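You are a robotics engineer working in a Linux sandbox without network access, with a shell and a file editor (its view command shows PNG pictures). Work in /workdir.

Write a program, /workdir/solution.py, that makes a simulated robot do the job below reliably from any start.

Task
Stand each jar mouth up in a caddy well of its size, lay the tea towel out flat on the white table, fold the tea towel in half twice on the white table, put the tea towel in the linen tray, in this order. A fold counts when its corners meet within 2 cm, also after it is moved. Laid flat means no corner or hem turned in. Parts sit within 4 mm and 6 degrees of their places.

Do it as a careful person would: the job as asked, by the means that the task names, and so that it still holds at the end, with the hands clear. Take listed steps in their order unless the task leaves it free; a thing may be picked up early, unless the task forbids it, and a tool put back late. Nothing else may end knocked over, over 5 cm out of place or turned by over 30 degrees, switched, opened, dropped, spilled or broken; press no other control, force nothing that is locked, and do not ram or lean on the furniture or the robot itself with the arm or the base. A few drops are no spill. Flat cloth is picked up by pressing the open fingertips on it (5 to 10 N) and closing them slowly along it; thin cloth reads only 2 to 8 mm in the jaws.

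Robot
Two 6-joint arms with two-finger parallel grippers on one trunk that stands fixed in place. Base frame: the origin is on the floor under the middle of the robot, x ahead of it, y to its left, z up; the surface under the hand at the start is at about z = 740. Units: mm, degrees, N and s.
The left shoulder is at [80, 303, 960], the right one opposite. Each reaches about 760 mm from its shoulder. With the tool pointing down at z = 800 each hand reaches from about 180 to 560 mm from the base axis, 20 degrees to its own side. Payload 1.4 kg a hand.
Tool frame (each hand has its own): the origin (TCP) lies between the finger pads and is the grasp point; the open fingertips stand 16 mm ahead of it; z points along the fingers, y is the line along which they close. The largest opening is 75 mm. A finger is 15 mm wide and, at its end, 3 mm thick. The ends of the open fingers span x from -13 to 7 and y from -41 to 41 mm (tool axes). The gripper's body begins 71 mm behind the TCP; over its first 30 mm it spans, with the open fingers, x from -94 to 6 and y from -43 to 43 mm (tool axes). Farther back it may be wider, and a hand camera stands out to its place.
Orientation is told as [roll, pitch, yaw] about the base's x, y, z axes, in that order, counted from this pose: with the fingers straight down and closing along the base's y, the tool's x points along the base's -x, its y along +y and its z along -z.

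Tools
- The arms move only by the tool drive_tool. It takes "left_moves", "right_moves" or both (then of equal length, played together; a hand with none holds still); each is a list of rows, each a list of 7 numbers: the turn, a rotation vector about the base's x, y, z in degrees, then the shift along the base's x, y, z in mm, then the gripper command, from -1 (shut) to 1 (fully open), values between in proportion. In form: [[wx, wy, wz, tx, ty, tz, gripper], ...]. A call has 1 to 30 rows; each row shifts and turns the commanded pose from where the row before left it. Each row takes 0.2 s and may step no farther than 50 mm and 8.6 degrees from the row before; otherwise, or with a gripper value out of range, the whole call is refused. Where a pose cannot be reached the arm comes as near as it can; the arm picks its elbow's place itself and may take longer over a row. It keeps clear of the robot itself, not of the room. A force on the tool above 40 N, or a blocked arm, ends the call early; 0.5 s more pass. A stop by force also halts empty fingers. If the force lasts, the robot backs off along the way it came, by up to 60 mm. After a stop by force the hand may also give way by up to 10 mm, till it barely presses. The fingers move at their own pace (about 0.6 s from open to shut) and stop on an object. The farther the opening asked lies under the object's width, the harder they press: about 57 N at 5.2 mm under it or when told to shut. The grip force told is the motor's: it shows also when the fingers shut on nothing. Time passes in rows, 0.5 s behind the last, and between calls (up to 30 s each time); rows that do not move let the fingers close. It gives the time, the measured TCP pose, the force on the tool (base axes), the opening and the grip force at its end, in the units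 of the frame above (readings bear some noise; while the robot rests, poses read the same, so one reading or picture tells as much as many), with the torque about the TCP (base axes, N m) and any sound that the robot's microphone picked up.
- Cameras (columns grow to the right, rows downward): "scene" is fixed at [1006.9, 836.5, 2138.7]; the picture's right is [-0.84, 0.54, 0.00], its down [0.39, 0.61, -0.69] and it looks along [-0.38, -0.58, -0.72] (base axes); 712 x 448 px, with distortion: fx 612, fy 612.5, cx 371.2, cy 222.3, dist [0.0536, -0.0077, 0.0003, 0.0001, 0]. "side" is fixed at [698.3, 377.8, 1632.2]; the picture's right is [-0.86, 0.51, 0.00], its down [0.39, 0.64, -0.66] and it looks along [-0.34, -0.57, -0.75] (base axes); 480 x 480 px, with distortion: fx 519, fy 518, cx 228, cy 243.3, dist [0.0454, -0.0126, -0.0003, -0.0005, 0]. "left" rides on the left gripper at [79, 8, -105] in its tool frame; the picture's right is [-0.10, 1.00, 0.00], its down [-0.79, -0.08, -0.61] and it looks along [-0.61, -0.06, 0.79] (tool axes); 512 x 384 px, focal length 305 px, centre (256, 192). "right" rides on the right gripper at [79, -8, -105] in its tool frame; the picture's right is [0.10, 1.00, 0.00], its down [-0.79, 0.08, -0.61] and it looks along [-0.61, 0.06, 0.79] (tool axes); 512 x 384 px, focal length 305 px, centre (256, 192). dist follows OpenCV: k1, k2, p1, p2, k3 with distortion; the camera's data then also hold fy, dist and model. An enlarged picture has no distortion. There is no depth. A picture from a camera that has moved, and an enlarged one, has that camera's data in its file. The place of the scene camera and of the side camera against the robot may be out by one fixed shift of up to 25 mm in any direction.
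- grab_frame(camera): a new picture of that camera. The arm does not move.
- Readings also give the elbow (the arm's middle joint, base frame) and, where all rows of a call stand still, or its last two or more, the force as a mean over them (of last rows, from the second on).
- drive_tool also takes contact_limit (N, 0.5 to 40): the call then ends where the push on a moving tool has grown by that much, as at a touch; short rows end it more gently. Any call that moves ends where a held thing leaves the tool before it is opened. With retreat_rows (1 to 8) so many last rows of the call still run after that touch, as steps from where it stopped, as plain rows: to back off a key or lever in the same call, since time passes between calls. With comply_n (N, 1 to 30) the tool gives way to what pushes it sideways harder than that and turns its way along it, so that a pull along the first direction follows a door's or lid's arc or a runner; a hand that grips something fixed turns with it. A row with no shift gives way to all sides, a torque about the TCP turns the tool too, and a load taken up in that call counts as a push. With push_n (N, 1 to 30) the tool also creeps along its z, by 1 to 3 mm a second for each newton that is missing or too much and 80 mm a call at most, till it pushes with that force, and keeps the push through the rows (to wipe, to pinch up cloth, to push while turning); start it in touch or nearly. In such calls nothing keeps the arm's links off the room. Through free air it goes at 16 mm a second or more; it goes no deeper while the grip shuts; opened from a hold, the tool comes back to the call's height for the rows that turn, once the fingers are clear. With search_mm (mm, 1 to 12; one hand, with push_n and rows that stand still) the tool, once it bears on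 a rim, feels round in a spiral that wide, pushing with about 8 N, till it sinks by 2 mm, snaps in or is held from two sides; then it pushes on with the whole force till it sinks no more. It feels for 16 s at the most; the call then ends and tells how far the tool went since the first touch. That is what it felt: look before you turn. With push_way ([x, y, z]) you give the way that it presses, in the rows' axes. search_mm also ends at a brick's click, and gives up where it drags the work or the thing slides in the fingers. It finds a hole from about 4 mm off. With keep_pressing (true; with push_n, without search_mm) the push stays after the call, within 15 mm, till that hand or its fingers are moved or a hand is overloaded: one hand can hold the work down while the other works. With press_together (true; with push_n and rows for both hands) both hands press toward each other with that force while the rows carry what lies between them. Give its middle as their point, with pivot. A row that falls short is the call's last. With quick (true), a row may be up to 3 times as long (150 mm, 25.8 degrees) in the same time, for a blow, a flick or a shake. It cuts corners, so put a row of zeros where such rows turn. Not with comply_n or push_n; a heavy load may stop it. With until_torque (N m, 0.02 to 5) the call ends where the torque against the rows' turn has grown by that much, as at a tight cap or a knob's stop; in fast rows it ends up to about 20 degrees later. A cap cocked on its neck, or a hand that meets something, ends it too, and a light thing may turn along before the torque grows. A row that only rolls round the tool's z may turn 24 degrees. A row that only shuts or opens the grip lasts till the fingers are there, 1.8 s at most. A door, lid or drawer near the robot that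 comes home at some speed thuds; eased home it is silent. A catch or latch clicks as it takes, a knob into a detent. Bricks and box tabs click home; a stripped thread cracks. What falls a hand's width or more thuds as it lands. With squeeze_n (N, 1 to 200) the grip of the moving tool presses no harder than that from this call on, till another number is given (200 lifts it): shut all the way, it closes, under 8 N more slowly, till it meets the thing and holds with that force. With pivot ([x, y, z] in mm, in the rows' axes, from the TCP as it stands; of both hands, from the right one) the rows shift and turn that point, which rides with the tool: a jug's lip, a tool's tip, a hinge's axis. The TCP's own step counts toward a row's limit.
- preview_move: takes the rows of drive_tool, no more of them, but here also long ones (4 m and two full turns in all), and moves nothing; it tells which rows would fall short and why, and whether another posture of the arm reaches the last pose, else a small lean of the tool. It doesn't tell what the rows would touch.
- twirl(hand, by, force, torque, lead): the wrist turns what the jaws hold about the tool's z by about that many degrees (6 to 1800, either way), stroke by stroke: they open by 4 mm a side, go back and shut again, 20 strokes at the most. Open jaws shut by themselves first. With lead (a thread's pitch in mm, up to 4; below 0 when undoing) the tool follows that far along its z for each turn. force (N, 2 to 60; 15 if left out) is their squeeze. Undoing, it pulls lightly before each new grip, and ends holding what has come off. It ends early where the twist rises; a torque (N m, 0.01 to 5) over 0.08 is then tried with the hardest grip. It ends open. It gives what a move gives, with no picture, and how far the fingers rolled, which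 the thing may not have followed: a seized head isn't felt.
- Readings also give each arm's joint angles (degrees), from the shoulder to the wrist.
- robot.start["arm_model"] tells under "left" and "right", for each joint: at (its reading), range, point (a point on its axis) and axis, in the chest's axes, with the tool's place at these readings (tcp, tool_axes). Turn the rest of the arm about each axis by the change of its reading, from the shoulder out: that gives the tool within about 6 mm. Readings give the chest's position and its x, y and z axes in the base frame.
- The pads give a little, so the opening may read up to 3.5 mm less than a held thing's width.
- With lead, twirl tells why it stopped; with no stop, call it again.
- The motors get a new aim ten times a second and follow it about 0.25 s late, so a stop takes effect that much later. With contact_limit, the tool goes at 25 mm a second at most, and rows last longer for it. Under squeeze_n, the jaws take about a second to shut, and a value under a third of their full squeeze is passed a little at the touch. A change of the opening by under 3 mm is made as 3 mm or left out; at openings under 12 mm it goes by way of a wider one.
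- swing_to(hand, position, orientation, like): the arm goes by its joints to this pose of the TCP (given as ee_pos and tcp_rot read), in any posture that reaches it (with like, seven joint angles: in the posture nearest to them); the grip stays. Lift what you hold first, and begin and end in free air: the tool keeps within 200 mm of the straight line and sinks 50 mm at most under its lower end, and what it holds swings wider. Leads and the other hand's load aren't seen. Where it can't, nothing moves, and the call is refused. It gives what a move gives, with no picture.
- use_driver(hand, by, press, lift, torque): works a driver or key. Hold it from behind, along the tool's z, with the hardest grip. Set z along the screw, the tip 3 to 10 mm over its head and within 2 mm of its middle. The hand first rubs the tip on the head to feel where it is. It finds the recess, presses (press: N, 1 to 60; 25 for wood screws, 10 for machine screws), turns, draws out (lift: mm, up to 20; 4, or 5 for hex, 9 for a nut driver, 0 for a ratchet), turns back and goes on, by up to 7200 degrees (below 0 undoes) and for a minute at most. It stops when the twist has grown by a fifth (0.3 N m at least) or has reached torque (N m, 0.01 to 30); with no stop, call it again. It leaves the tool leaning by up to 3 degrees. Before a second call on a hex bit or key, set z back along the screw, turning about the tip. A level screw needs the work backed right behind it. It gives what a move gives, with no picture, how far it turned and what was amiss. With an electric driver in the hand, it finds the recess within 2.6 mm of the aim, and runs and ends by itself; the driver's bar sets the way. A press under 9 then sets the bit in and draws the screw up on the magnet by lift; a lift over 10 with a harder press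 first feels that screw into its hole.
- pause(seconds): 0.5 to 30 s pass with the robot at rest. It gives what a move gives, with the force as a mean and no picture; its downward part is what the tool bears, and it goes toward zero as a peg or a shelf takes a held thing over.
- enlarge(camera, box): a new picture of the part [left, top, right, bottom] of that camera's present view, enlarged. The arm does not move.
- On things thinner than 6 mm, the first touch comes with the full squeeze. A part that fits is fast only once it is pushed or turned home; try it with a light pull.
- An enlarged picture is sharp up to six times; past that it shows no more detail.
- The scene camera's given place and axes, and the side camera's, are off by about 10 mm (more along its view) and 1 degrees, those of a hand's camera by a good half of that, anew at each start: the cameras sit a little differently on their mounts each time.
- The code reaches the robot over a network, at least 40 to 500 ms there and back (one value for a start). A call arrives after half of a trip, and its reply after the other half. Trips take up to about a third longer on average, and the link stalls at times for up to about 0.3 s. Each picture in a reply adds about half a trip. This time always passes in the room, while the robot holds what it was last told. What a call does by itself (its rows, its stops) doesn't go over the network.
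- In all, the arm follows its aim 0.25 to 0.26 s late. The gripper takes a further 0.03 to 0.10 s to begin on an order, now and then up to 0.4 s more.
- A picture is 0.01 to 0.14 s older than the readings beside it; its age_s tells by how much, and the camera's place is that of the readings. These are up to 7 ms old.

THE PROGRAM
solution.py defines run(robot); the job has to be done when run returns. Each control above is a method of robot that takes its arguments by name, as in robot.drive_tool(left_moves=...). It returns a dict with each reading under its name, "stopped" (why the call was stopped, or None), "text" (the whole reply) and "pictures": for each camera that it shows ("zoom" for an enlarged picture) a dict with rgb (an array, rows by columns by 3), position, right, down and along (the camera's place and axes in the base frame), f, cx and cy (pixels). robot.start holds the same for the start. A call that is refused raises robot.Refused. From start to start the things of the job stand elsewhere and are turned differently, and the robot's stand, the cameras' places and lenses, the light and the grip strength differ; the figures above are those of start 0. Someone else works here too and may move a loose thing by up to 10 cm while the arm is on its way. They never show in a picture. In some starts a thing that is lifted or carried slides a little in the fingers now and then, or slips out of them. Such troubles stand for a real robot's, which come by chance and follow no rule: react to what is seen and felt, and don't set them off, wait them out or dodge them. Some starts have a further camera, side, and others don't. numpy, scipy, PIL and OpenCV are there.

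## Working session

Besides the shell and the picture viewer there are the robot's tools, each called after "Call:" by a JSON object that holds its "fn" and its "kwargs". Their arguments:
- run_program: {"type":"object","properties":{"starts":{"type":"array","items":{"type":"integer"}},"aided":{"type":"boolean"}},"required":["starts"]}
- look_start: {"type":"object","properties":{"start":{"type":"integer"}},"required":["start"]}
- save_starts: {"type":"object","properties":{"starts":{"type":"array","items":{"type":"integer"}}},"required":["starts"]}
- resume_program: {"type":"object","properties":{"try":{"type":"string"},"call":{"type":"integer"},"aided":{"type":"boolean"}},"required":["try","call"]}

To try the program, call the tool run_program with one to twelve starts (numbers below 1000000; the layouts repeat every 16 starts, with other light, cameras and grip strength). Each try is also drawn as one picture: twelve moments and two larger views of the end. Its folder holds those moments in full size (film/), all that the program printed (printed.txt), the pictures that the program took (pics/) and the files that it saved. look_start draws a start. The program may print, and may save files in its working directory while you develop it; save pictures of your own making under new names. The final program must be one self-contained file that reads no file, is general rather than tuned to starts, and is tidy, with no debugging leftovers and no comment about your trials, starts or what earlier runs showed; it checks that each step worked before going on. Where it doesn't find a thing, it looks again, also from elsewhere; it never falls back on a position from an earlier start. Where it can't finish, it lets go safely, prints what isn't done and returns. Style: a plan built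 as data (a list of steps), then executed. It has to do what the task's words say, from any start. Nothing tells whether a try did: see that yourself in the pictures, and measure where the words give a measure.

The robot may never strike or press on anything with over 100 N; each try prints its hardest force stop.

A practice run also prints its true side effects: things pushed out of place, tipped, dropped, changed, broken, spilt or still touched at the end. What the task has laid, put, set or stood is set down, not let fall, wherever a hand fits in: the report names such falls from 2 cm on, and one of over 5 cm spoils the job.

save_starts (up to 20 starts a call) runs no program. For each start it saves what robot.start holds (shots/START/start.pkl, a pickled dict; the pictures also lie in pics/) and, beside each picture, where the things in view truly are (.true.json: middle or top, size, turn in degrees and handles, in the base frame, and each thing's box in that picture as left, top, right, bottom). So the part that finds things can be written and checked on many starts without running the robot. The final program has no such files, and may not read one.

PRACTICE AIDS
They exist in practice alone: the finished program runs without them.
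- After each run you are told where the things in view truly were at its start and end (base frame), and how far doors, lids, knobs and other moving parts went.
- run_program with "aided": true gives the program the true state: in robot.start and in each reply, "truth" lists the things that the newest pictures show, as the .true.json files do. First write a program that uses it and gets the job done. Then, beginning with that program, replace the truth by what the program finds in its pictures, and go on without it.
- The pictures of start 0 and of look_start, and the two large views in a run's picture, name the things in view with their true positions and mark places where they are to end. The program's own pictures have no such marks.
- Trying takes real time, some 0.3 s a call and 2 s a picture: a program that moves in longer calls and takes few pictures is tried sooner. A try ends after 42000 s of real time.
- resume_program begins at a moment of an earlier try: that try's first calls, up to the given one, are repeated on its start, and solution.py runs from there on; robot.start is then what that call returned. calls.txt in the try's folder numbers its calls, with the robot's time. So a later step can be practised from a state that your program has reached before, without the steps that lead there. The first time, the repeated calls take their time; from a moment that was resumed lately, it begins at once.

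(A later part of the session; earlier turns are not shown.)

```bash
cd /workdir; wc -l src/*
```

```text
   111 src/00_head.py
   196 src/10_arm.py
   144 src/20_rig.py
   144 src/30_view.py
   250 src/35_calib.py
   162 src/40_find.py
   145 src/42_jars_see.py
    99 src/43_close.py
    85 src/45_room.py
   160 src/50_station.py
   178 src/55_survey.py
   119 src/60_jar_plan.py
   252 src/62_jar_move.py
   349 src/70_towel_see.py
   412 src/72_towel_haul.py
   485 src/74_towel_steps.py
    41 src/80_plan.py
  3332 total
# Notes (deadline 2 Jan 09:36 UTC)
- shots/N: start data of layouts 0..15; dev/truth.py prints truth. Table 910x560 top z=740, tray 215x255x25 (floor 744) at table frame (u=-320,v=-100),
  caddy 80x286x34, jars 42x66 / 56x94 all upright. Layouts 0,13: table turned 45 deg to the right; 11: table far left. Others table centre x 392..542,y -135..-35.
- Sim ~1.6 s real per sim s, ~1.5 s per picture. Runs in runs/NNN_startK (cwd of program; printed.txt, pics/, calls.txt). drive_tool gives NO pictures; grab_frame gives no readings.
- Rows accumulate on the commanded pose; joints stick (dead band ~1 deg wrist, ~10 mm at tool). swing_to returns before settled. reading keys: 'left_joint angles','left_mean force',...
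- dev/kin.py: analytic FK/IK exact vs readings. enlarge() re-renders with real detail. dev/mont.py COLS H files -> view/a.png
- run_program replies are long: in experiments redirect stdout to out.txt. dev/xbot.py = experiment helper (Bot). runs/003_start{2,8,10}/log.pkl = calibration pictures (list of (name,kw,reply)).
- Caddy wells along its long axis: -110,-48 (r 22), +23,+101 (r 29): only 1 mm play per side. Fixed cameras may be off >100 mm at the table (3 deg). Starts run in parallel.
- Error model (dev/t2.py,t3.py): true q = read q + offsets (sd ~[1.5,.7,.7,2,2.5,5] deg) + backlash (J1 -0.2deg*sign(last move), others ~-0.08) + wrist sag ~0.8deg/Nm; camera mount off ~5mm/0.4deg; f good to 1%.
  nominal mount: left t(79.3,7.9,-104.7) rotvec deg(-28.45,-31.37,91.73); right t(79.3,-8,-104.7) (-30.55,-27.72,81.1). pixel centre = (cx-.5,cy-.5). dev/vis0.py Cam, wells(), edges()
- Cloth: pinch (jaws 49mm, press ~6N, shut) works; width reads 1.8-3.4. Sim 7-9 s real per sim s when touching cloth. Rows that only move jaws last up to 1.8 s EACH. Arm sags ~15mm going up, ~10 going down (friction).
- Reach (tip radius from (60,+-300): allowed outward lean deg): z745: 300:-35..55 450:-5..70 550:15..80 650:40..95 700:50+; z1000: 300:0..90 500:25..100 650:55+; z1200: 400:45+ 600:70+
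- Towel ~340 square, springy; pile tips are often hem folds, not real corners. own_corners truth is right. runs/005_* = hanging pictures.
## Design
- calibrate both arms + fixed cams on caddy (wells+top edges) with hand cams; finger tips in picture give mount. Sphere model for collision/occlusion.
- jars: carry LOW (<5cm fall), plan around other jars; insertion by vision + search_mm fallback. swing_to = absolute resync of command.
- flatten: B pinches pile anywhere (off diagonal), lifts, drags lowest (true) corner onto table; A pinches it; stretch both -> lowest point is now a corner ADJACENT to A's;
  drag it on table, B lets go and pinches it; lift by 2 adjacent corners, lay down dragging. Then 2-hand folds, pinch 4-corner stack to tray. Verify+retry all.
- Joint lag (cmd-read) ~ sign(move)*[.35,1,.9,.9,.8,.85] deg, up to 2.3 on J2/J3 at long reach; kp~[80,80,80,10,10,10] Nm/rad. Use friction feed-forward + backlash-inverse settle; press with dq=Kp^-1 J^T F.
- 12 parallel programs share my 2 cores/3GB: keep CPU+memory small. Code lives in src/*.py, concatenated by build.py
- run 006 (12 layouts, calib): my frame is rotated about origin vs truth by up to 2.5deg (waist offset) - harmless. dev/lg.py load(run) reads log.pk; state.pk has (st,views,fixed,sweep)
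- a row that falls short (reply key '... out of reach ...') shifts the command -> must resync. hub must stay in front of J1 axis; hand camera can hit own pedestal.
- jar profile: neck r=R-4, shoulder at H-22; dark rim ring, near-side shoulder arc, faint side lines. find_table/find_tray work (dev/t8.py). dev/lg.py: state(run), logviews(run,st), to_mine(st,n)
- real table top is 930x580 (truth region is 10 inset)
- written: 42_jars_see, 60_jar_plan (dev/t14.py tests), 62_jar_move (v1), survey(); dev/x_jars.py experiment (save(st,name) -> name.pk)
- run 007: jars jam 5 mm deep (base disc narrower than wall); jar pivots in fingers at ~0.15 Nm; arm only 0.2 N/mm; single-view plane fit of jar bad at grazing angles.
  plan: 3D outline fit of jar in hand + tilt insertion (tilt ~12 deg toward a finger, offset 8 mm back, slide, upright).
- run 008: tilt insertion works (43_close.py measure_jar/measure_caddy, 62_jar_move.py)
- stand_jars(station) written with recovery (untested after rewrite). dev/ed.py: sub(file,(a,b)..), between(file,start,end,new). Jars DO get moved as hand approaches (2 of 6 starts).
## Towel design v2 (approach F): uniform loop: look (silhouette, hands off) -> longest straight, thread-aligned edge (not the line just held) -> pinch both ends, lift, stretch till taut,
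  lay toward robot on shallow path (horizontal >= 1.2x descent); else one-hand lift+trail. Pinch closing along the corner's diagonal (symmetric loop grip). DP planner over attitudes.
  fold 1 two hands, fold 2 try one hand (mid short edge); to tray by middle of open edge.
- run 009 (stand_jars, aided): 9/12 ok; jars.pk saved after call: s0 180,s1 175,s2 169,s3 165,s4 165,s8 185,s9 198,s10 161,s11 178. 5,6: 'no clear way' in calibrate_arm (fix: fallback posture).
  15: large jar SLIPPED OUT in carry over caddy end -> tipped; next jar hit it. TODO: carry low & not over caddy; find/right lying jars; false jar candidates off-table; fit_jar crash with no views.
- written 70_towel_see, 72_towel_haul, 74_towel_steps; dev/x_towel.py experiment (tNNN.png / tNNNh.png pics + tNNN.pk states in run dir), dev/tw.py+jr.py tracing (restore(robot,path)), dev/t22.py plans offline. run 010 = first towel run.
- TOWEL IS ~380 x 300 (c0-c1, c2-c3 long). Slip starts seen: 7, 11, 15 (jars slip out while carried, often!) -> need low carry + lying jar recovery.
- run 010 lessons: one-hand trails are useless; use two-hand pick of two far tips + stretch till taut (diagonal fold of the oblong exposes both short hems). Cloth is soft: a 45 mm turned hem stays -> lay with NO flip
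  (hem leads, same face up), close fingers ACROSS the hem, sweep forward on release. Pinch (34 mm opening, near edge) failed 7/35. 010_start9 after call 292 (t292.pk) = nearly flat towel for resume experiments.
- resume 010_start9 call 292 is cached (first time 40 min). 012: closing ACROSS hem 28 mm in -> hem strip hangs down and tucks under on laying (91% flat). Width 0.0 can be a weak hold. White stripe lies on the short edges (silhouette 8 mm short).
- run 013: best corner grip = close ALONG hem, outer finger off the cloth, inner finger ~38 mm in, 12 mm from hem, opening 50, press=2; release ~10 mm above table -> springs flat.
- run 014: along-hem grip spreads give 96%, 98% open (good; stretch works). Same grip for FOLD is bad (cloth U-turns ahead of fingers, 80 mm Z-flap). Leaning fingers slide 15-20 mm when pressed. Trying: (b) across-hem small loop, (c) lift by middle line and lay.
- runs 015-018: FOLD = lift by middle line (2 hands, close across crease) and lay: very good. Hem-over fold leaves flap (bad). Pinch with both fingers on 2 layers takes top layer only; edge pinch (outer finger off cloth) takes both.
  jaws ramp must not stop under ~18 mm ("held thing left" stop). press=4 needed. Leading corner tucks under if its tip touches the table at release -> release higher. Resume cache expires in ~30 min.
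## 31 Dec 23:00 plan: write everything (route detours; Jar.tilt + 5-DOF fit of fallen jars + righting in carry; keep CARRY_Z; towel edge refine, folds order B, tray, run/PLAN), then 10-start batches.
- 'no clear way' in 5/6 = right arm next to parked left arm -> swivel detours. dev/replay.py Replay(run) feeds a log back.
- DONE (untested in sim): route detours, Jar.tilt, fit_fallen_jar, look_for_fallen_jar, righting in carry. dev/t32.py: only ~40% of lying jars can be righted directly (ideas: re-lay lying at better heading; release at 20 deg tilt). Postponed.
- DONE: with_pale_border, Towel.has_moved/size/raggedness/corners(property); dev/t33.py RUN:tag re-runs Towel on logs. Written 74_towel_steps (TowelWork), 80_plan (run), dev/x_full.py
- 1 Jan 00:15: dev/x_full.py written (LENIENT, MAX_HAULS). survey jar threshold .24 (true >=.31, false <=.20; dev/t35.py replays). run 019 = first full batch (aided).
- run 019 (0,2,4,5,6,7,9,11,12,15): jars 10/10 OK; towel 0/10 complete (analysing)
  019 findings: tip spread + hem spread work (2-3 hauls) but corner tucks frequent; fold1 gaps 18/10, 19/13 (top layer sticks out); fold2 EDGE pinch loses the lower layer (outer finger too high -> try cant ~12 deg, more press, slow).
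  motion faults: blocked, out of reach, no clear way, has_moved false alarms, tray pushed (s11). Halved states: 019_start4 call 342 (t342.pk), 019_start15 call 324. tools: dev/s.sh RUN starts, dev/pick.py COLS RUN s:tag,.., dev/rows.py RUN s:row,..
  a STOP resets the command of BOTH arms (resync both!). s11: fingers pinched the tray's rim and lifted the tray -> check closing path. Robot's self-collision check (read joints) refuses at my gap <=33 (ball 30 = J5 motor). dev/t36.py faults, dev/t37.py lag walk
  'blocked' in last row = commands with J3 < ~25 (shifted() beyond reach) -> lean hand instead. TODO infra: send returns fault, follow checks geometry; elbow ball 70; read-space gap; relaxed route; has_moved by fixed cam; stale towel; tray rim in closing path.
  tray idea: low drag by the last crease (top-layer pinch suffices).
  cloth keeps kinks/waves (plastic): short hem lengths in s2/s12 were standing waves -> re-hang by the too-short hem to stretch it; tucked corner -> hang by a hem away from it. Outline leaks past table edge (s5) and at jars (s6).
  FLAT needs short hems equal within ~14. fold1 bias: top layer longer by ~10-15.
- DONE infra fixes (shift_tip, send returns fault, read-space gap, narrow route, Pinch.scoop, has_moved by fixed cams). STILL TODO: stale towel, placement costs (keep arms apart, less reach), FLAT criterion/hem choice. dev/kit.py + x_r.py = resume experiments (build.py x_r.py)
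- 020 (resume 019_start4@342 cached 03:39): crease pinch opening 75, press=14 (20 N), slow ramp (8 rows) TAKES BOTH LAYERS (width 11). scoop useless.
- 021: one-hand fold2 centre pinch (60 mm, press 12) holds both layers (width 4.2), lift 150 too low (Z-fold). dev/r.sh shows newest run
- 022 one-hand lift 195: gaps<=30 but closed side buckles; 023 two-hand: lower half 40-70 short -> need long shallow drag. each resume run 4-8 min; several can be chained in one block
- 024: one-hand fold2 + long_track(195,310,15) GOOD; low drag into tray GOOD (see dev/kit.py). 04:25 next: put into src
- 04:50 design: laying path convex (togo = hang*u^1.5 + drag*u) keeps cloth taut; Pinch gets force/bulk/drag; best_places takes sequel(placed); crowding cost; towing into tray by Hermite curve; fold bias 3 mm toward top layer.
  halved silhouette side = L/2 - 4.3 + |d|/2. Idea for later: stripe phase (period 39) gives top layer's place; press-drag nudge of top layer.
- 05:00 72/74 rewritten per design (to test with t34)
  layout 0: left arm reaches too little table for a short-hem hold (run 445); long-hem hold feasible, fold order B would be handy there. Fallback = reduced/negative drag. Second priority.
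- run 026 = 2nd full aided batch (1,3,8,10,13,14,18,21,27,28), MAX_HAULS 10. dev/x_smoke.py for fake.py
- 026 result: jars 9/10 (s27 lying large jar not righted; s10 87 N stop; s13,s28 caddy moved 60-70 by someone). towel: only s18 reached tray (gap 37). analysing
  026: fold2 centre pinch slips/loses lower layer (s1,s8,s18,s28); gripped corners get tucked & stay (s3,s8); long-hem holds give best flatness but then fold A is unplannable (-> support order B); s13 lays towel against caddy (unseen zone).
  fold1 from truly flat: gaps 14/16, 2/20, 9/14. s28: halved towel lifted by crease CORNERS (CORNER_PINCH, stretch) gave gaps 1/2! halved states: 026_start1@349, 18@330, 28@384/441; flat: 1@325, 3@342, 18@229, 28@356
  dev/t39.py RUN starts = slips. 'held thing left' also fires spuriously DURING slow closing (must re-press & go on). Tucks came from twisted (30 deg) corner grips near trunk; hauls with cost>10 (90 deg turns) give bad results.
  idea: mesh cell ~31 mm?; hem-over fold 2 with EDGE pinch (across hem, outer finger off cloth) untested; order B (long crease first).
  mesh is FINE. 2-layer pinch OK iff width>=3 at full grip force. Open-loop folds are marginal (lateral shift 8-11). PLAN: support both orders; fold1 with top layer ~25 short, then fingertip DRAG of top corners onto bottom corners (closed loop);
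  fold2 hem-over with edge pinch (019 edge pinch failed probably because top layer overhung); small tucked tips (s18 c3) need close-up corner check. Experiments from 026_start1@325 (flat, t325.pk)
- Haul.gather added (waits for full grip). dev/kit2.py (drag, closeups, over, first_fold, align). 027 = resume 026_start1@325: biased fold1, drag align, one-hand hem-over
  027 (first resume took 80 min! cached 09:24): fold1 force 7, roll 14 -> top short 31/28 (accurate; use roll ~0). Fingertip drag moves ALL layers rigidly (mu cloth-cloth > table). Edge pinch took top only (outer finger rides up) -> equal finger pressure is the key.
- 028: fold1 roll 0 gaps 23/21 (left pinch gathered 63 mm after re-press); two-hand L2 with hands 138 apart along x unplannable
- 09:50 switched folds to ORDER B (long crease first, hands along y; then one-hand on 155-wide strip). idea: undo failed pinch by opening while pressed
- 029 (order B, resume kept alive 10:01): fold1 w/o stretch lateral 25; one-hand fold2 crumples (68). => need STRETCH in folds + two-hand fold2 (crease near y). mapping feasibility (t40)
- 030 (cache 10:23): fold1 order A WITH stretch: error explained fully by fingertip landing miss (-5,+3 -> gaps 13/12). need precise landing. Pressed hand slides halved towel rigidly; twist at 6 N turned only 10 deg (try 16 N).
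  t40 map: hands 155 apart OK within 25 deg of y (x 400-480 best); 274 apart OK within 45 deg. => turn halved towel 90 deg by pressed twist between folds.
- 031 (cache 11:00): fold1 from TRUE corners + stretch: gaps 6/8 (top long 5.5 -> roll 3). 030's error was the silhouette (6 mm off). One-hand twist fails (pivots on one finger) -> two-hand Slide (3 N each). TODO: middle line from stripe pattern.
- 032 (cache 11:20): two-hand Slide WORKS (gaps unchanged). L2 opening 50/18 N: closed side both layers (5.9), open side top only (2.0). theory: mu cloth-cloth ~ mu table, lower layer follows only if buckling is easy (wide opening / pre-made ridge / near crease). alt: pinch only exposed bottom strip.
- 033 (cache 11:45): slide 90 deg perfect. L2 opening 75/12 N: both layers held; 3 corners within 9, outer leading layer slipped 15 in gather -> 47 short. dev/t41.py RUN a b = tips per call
< truncated lines 103-111 >
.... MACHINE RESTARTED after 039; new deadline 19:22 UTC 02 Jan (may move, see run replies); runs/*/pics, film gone
```

```bash
cd /workdir; cat src/70_towel_see.py
```

```text
# -------------------------------------------------------------------------------- seeing the towel

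TOWEL_LENGTH, TOWEL_WIDTH, CLOTH_Z = 388.0, 310.0, TABLE_Z + 2
TOWEL_AREA = TOWEL_LENGTH * TOWEL_WIDTH
OUTLINE_STEP = 4.0
CHECK, STRIPE, LAYER = 39.3, 8.6, 2.0


def blue_cells(grid, view, shown, z=CLOTH_Z):
    """Those of the cells shown that are clearly bluer than the white table, with the stripes between them."""
    shade = np.log(grid.map(view, blur(view.rgb, 0.8), z) + 12)
    tint = shade[..., 2] - shade[..., 0]
    tint -= np.clip(np.percentile(np.append(tint[shown], 0), 25), -0.25, 0.08)
    level = np.clip(0.45 * np.median(np.append(tint[shown & (tint > 0.2)], 1)), 0.14, 0.22)
    blue = cv2.morphologyEx(np.uint8(shown & (tint > level)), cv2.MORPH_OPEN, disc(1))
    return cv2.morphologyEx(blue, cv2.MORPH_CLOSE, disc(7))


def shaded_cells(grid, eye, box, top):
    """The cells of the table that a box covers or hides from an eye."""
    corners = at_height(box.corners, top)
    shadow = eye + (corners - eye) * (eye[2] - TABLE_Z) / max(eye[2] - top, 20)
    hull = cv2.convexHull(grid.to_cells(np.vstack([corners, shadow])).astype(np.int32))
    return cv2.fillConvexPoly(np.zeros(grid.points.shape[:2], np.uint8), hull, 1) > 0


def thread_directions(colours):
    """The direction of the towel's check in each cell, as a complex number of four times its angle."""
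    down, right = np.gradient(blur(np.log(colours[..., 0] + 20), 1.0))
    slope = right + 1j * down
    return slope ** 4 / (abs(slope) ** 3 + 1e-9)


def cloth_and_bare(room, grid, view):
    """The cells in which a view shows the towel, and those in which it shows that the towel is not."""
    shown = grid.shown(view, CLOTH_Z) & ~shaded_cells(grid, view.position, room.caddy, SAFE_HEIGHT)
    blue = blue_cells(grid, view, shown & (room.table.outside(grid.points) < -5))
    return blue, cv2.erode(np.uint8(shown), disc(3)) & (1 - blue)


def cloth_points(room, view, middle):
    """Where a close view shows cloth round a point: what is blue, and what lies within the sharp edges near that."""
    grid, z = Grid(middle, 65, 0.5), middle[2]
    shown, colours = grid.shown(view, z) & (room.table.outside(grid.points) < -3), grid.map(view, np.float32(view.rgb), z)
    blue, shade = blue_cells(grid, view, shown, z), np.log(colours + 12)
    if not blue.any():
        raise Trouble("a corner of the tea towel is not in sight")
    plain = (cv2.erode(np.uint8(shown), disc(8)) > 0) & (abs(room.tray.outside(grid.points)) > 9)
    sharpness = np.hypot(*np.gradient(blur(shade, 1) - blur(shade, 3), axis=(0, 1))).max(axis=-1)
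    edges = plain & (sharpness > max(5 * np.percentile(sharpness[shown], 25), 0.004))
    edged = cv2.morphologyEx(edges & cv2.dilate(blue, disc(30)) | blue, cv2.MORPH_CLOSE, disc(10))
    lit = colours[..., 2] > 0.75 * np.median(colours[blue > 0, 2])
    cloth = cv2.morphologyEx(cv2.erode(edged, disc(3)) & lit | blue, cv2.MORPH_OPEN, disc(3))
    labels = cv2.connectedComponents(cv2.dilate(cloth, disc(2)))[1]
    return at_height(grid.points[(labels == np.bincount(labels[blue > 0]).argmax()) & (cloth > 0)], z)


def kept_apart(points, distance):
    """Those of some points that keep a distance from all that are taken before them."""
    taken = []
    for point in points:
        if all(norm(point - other) > distance for other in taken):
            taken.append(point)
    return taken


def side_lengths(corners):
    return norm(np.roll(corners, -1, axis=0) - corners)


def evenly_spaced(ring):
    ring = np.vstack([ring, ring[0]])
    way = np.concatenate([[0], np.cumsum(norm(np.diff(ring, axis=0)))])
    return resample(ring, way, np.arange(0, way[-1] + 1e-6, OUTLINE_STEP))


def with_pale_border(outline, views):
    """The outline of the blue, widened as far as the stripes that cross it go on."""
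    def smooth(values, length):
        return gaussian_filter1d(values, length / OUTLINE_STEP, axis=0, mode="wrap")

    outline, offsets = smooth(outline, 3), np.arange(-5.0, 14)
    normals = left_of(unit(np.roll(outline, 3, axis=0) - np.roll(outline, -3, axis=0)))
    points = at_height(outline[:, None] + offsets[:, None] * normals[:, None], CLOTH_Z)
    echo = np.zeros(points.shape[:2])
    for view in views:
        red = sample(np.where(view.unhidden(), np.log(view.rgb[..., 0] + np.float32(20)), np.nan), view.project(points))
        stripes = red - smooth(red, 10)
        echo += np.where(np.isfinite(stripes).all(axis=1, keepdims=True), stripes * stripes[:, :1], 0)
    echo = smooth(echo, 14)
    border = np.minimum.accumulate(echo > 0.3 * echo[:, :1], axis=1).sum(axis=1) + offsets[0] - 1
    return evenly_spaced(outline + median_filter(np.maximum(border, 0), 21, mode="wrap")[:, None] * normals)


@dataclass
class Hem:
    """A straight stretch of the outline; `flaw` tells by how much it is unlike a whole side of the towel."""
    start: np.ndarray
    end: np.ndarray
    alignment: float
    flaw: float


@dataclass
class Patch:
    """The uppermost cloth within `half` of a spot, which counts from a corner along its two hems.

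    The check ends in a pale stripe at those hems that face the way `pale`, and in blue at the others.
    """
    corner: np.ndarray
    hems: np.ndarray
    pale: np.ndarray
    spot: tuple = (26, 26)
    half: int = 48

    def own(self, points):
        return (points - self.corner) @ np.linalg.pinv(self.hems)

    def shifted(self, own):
        return replace(self, corner=self.corner + own @ self.hems)

    def check(self, own):
        """How blue the cloth is at places that count from the corner."""
        is_stripe = -own * np.sign(self.hems @ self.pale) % CHECK < STRIPE
        return blur(np.where(is_stripe, 0.3, 1).prod(axis=-1) * (own > 0).all(axis=-1), 1.2)

    def tint(self, view):
        """How blue a view shows the patch, and where it shows it."""
        pixels = view.project(self.corner + (square(np.arange(-self.half, self.half + 1)) + self.spot) @ self.hems)
        shade = np.log(sample(blur(view.rgb, 0.6), pixels, 0) + 12)
        return shade[..., 2] - shade[..., 0], sample(view.unhidden(), pixels, 0) > 0.9

    def locate(self, view, reach=15):
        """How well a view shows the check near there (1 at best), and by how much it lies off."""
        check = self.check(square(np.arange(-self.half - reach, self.half + reach + 1)) + self.spot)
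        tint, shown = self.tint(view)
        if (shown * check[reach:-reach, reach:-reach]).sum() < 500:
            return 0.0, np.zeros(3)
        match = np.nan_to_num(cv2.matchTemplate(check, tint, cv2.TM_CCOEFF_NORMED, mask=np.float32(shown)), posinf=0)
        return match.max(), (reach - np.array(np.unravel_index(match.argmax(), match.shape))[::-1]) @ self.hems

    def fitted(self, view, reach):
        """The patch turned, sheared and shifted onto the check that a view shows, and how well it then matches."""
        tint, shown = self.tint(view)
        down, right = np.gradient(blur(tint, 1.2))
        slopes = ((right + 1j * down) ** 2)[cv2.erode(np.uint8(shown), disc(4)) > 0]
        turns = np.array([np.angle(family[abs(np.angle(family)) < 55 * DEG].sum()) / 2 for family in (-slopes, slopes)])
        hems = heading(turns + [0, np.pi / 2])[:, :2] @ self.hems
        turned = replace(self, corner=self.corner + self.spot @ (self.hems - hems), hems=hems)
        match, shift = turned.locate(view, reach)
        return replace(turned, corner=turned.corner + shift), match


@dataclass
class Ledge:
    """Cloth that sticks out by `width` from under the second hem of the top layer, at `place` along that hem."""
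    top: Patch
    width: float
    place: float


class Corner:
    """A corner of the towel's outline, seen from close by."""

    def __init__(self, room, view, patch):
        self.view, self.points = view, cloth_points(room, view, patch.corner + 15 * patch.hems.sum(axis=0))
        own = patch.own(self.points)
        tips = own[(own @ heading(np.arange(25, 66, 10) * DEG)[:, :2].T).argmin(axis=0)]
        self.patch = replace(patch.shifted(tips.min(axis=0)), spot=(28, 28), half=26)

    def single_layer(self):
        """The corner of the cloth that lies here, and by how much the outline is unlike that of one lying flat."""
        fits = [replace(self.patch, pale=signs @ self.patch.hems).fitted(self.view, 8) for signs in square([-1, 1]).reshape(4, 2)]
        flaws = []
        for patch, match in fits:
            own = patch.own(self.points)
            flaws.append(max(norm(own).min(), -2 - own[own.max(axis=1) < 45].min(initial=0), 50 * (0.75 - match)))
        return fits[np.argmin(flaws)][0], min(flaws)

    def top_layer(self):
        """The corner of the uppermost layer."""
        inner, _ = replace(self.patch.shifted(np.array([14, 14])), spot=(44, 44)).fitted(self.view, 20)
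        starts = [replace(inner.shifted(step), spot=self.patch.spot) for step in CHECK * square([-1, 0, 1]).reshape(9, 2)]
        fits = [start.fitted(self.view, 6) for start in starts if abs(self.patch.own(start.corner) - 20).max() < 28]
        return max(fits, key=lambda fit: fit[1] - 0.006 * self.patch.own(fit[0].corner).sum())[0]

    def ledges(self):
        """The widest ledge near the corner beside each hem of the uppermost layer."""
        top, places = self.top_layer(), np.arange(0, 52, 4)
        for patch in (top, replace(top, hems=top.hems[::-1])):
            inward, along = patch.own(self.points).T
            widths = minimum_filter1d([-inward[abs(along - place) < 2].min(initial=0) for place in places], 5)[3:-2]
            best = (widths - 0.15 * places[3:-2]).argmax()
            yield Ledge(patch, widths[best], places[3 + best])


class Oblong:
    """The flat or folded towel, with its `ways`: that to the corner of its two pale hems and that to each crease.

    Its own x runs along its shorter sides, towards the last crease. The ways need only be roughly right.
    """

    def __init__(self, corners, ways):
        sides = np.roll(corners, -1, axis=0) - corners
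        front = max((sides - np.roll(sides, 2, axis=0)) / 2, key=lambda side: unit(side) @ ways[-1] - norm(side) / 60)
        self.corners, self.middle, self.axes = corners, corners.mean(axis=0), turn_about(2, bearing(front))
        self.half = abs((corners - self.middle) @ self.axes).mean(axis=0)[:2]
        self.ways = ways @ turn_about(2, (len(ways) > 1) * (bearing(ways[-1]) - bearing(front)))
        self.pale, self.creases = self.ways[0], self.ways[1:]

    def moved(self, middle, axes):
        turn = self.axes @ axes.T
        return Oblong(middle + (self.corners - self.middle) @ turn, self.ways @ turn)

    def loose_corners(self, floor):
        """Patches at the corners at which no crease ends."""
        return [Patch(at_height(corner, floor + LAYER * 2 ** len(self.creases)),
                      (self.axes * np.sign((self.middle - corner) @ self.axes)).T[:2], self.pale)
                for corner in self.corners if (self.creases @ (corner - self.middle) < 0).all()]


class Towel:
    """The towel's outline on the table, anticlockwise: where some view shows it and none shows bare table."""

    def __init__(self, room, views):
        self.room, self.views, self.grid = room, views, Grid(room.table.middle, 560, 2)
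        grid = self.grid
        cloth, bare = np.max([cloth_and_bare(room, grid, view) for view in views], axis=0)
        blue = cv2.morphologyEx(cv2.morphologyEx(cloth & (1 - bare), cv2.MORPH_OPEN, disc(1)), cv2.MORPH_CLOSE, disc(7))
        contours, _ = cv2.findContours(blue, cv2.RETR_EXTERNAL, cv2.CHAIN_APPROX_NONE)
        contour = max(contours, key=cv2.contourArea, default=np.zeros((1, 1, 2), np.int32))[::-1, 0]
        self.share_seen = cv2.dilate(bare, disc(5))[contour[:, 1], contour[:, 0]].mean()
        self.outline = with_pale_border(evenly_spaced(at_height(grid.to_room(contour), TABLE_Z)), views)
        self.area = cv2.contourArea(np.float32(self.outline[:, :2]))
        self.mask = cv2.fillPoly(0 * blue, [np.rint(grid.to_cells(self.outline)).astype(np.int32)], 1)
        self.points = at_height(grid.points[self.mask > 0], TABLE_Z)
        self.middle, self.footprint = self.points.mean(axis=0), grid.points[::7, ::7][self.mask[::7, ::7] > 0]

    def has_moved(self, view):
        """Whether a fixed camera shows bare table where it last showed cloth, or the other way round."""
        earlier = [old for old in self.views if old.camera is view.camera]
        if not earlier:
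            return False
        (cloth, bare), (was_cloth, was_bare) = (cloth_and_bare(self.room, self.grid, each) for each in (view, earlier[-1]))
        changed = cloth & cv2.erode(was_bare, disc(3)) | bare & cv2.erode(was_cloth, disc(3))
        return (cv2.morphologyEx(changed, cv2.MORPH_OPEN, disc(1)) & cv2.dilate(self.mask, disc(40))).sum() > 300

    @property
    def sides(self):
        """The lengths of the sides, in two pairs of a short and a long one."""
        return np.sort(side_lengths(self.corners).reshape(2, 2))

    @property
    def raggedness(self):
        """How far the outline strays from the four-sided figure that fits it."""
        sides = np.linspace(self.corners, np.roll(self.corners, -1, axis=0), 80).reshape(-1, 1, 3)
        distances = norm(sides - self.outline)
        return max(distances.min(axis=0).max(), distances.min(axis=1).max())

    def outward(self, point, reach):
        """The way out of the cloth that lies within reach of a point of the outline."""
        return unit(point - self.points[norm(self.points - point) < reach].mean(axis=0))

    def tips(self):
        """The points of the outline that stand out most, the farthest first."""
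        return kept_apart(self.outline[np.argsort(-norm(self.outline - self.middle))], 110)

    def hems(self):
        """The straight stretches of the outline, with how well each runs along the check."""
        count, spans = len(self.outline), np.arange(int(1.4 * TOWEL_LENGTH / OUTLINE_STEP))
        ahead = self.outline[(np.arange(count)[:, None] + spans) % count] - self.outline[:, None]
        bulge = np.tril(abs(left_of(unit(ahead)) @ np.swapaxes(ahead, 1, 2))).max(axis=2)
        merit = (norm(ahead) - 3 * bulge) * (bulge < 3 + 0.04 * norm(ahead))
        threads, hems = self.grid.merge(self.views, CLOTH_Z, thread_directions)[self.mask > 0], []
        while merit.max() > 110:
            first, span = np.unravel_index(merit.argmax(), merit.shape)
            start, along, length = self.outline[first], unit(ahead[first, span]), norm(ahead[first, span])
            offset = (np.arange(count)[:, None] - first) % count
            merit[(offset < span - 3) | (offset + spans > count + 3)] = 0
            x, y = (self.points - start) @ along, (self.points - start) @ left_of(along)
            band = threads[(x > 0) & (x < length) & (y > bulge[first, span] + 5) & (y < 70)]
            alignment = (band.sum() * np.exp(-4j * bearing(along))).real / (abs(band).sum() + 1e-9)
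            overhang = np.ptp(np.append(x[y < 60], [0, length])) - length
            shortfall = min(abs(length + 8 - side) for side in (TOWEL_WIDTH, TOWEL_LENGTH))
            hems.append(Hem(start, start + length * along, alignment, overhang + shortfall))
        return hems

    @cached_property
    def corners(self):
        """The corners, anticlockwise, of the four-sided figure that fits the outline."""
        corners = at_height(cv2.boxPoints(cv2.minAreaRect(np.float32(self.outline[:, :2]))), TABLE_Z)
        for _ in range(3):
            normals = left_of(unit(np.roll(corners, -1, axis=0) - corners))
            nearest = abs(self.outline @ normals.T - (corners * normals).sum(axis=1)).argmin(axis=1)
            if np.bincount(nearest, minlength=4).min() < 5:
                break
            lines = np.array([cv2.fitLine(np.float32(self.outline[nearest == side, :2]), cv2.DIST_HUBER, 0, 0.01, 0.01)
                              for side in range(4)])[..., 0]
            lines = np.cross(at_height(lines[:, 2:], 1.0), at_height(lines, 0.0))
            crossings = np.cross(np.roll(lines, 1, axis=0), lines)
            if abs(crossings[:, 2]).min() < 0.7:
                break
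            corners = at_height(crossings / crossings[:, 2:], TABLE_Z)
        return corners


def see_towel(station, near=None):
    """Looks for the towel around some points, and all over the table if it is not wholly there."""
    room, views = station.room, []
    for attempt in range(4):
        points = table_points(room.table, 45)
        if near is not None:
            points = points[norm(points[:, None, :2] - near[:, :2]).min(axis=1) < 70]
        views += station.overlook(station.arms, points)
        if attempt == 1:
            station.park(showing=points)
        if attempt < 2:
            views += station.watch(surroundings(points, 40))
        towel = Towel(room, views)
        near = towel.footprint if towel.area > 0.1 * TOWEL_AREA else None
        if near is not None and towel.share_seen > 0.98 - 0.15 * attempt:
            room.towel = near
            return towel
    raise Trouble("the tea towel is not in sight")


def see_corner(station, patch):
    """Looks at a corner of the towel with the nearer hand's camera."""
    middle = patch.corner + 25 * patch.hems.sum(axis=0)
    for arm in sorted(station.arms, key=lambda arm: norm(middle - arm.base)):
        station.park(station.rig.other(arm))
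        for view in station.overlook([arm], surroundings(middle, 45), enlarged=True):
            if patch.tint(view)[1].mean() > 0.9:
                return Corner(station.room, view, patch)
    raise Trouble("a corner of the tea towel is not in sight")


@lru_cache(maxsize=1)
def single_corners(station, towel):
    """The four corners of the open towel, each with its flaw; those that are plainly turned in are not looked at."""
    found, corners = [], at_height(towel.corners, CLOTH_Z)
    for index in np.argsort(corners[:, 1]):
        hems = unit(corners[[index - 3, index - 1]] - corners[index])
        patch = Patch(corners[index], hems, hems.sum(axis=0))
        found.append((patch, np.inf))
        if norm(towel.outline - patch.corner).min() < 22:
            with suppress(Trouble):
                found[-1] = see_corner(station, patch).single_layer()
    return found
```

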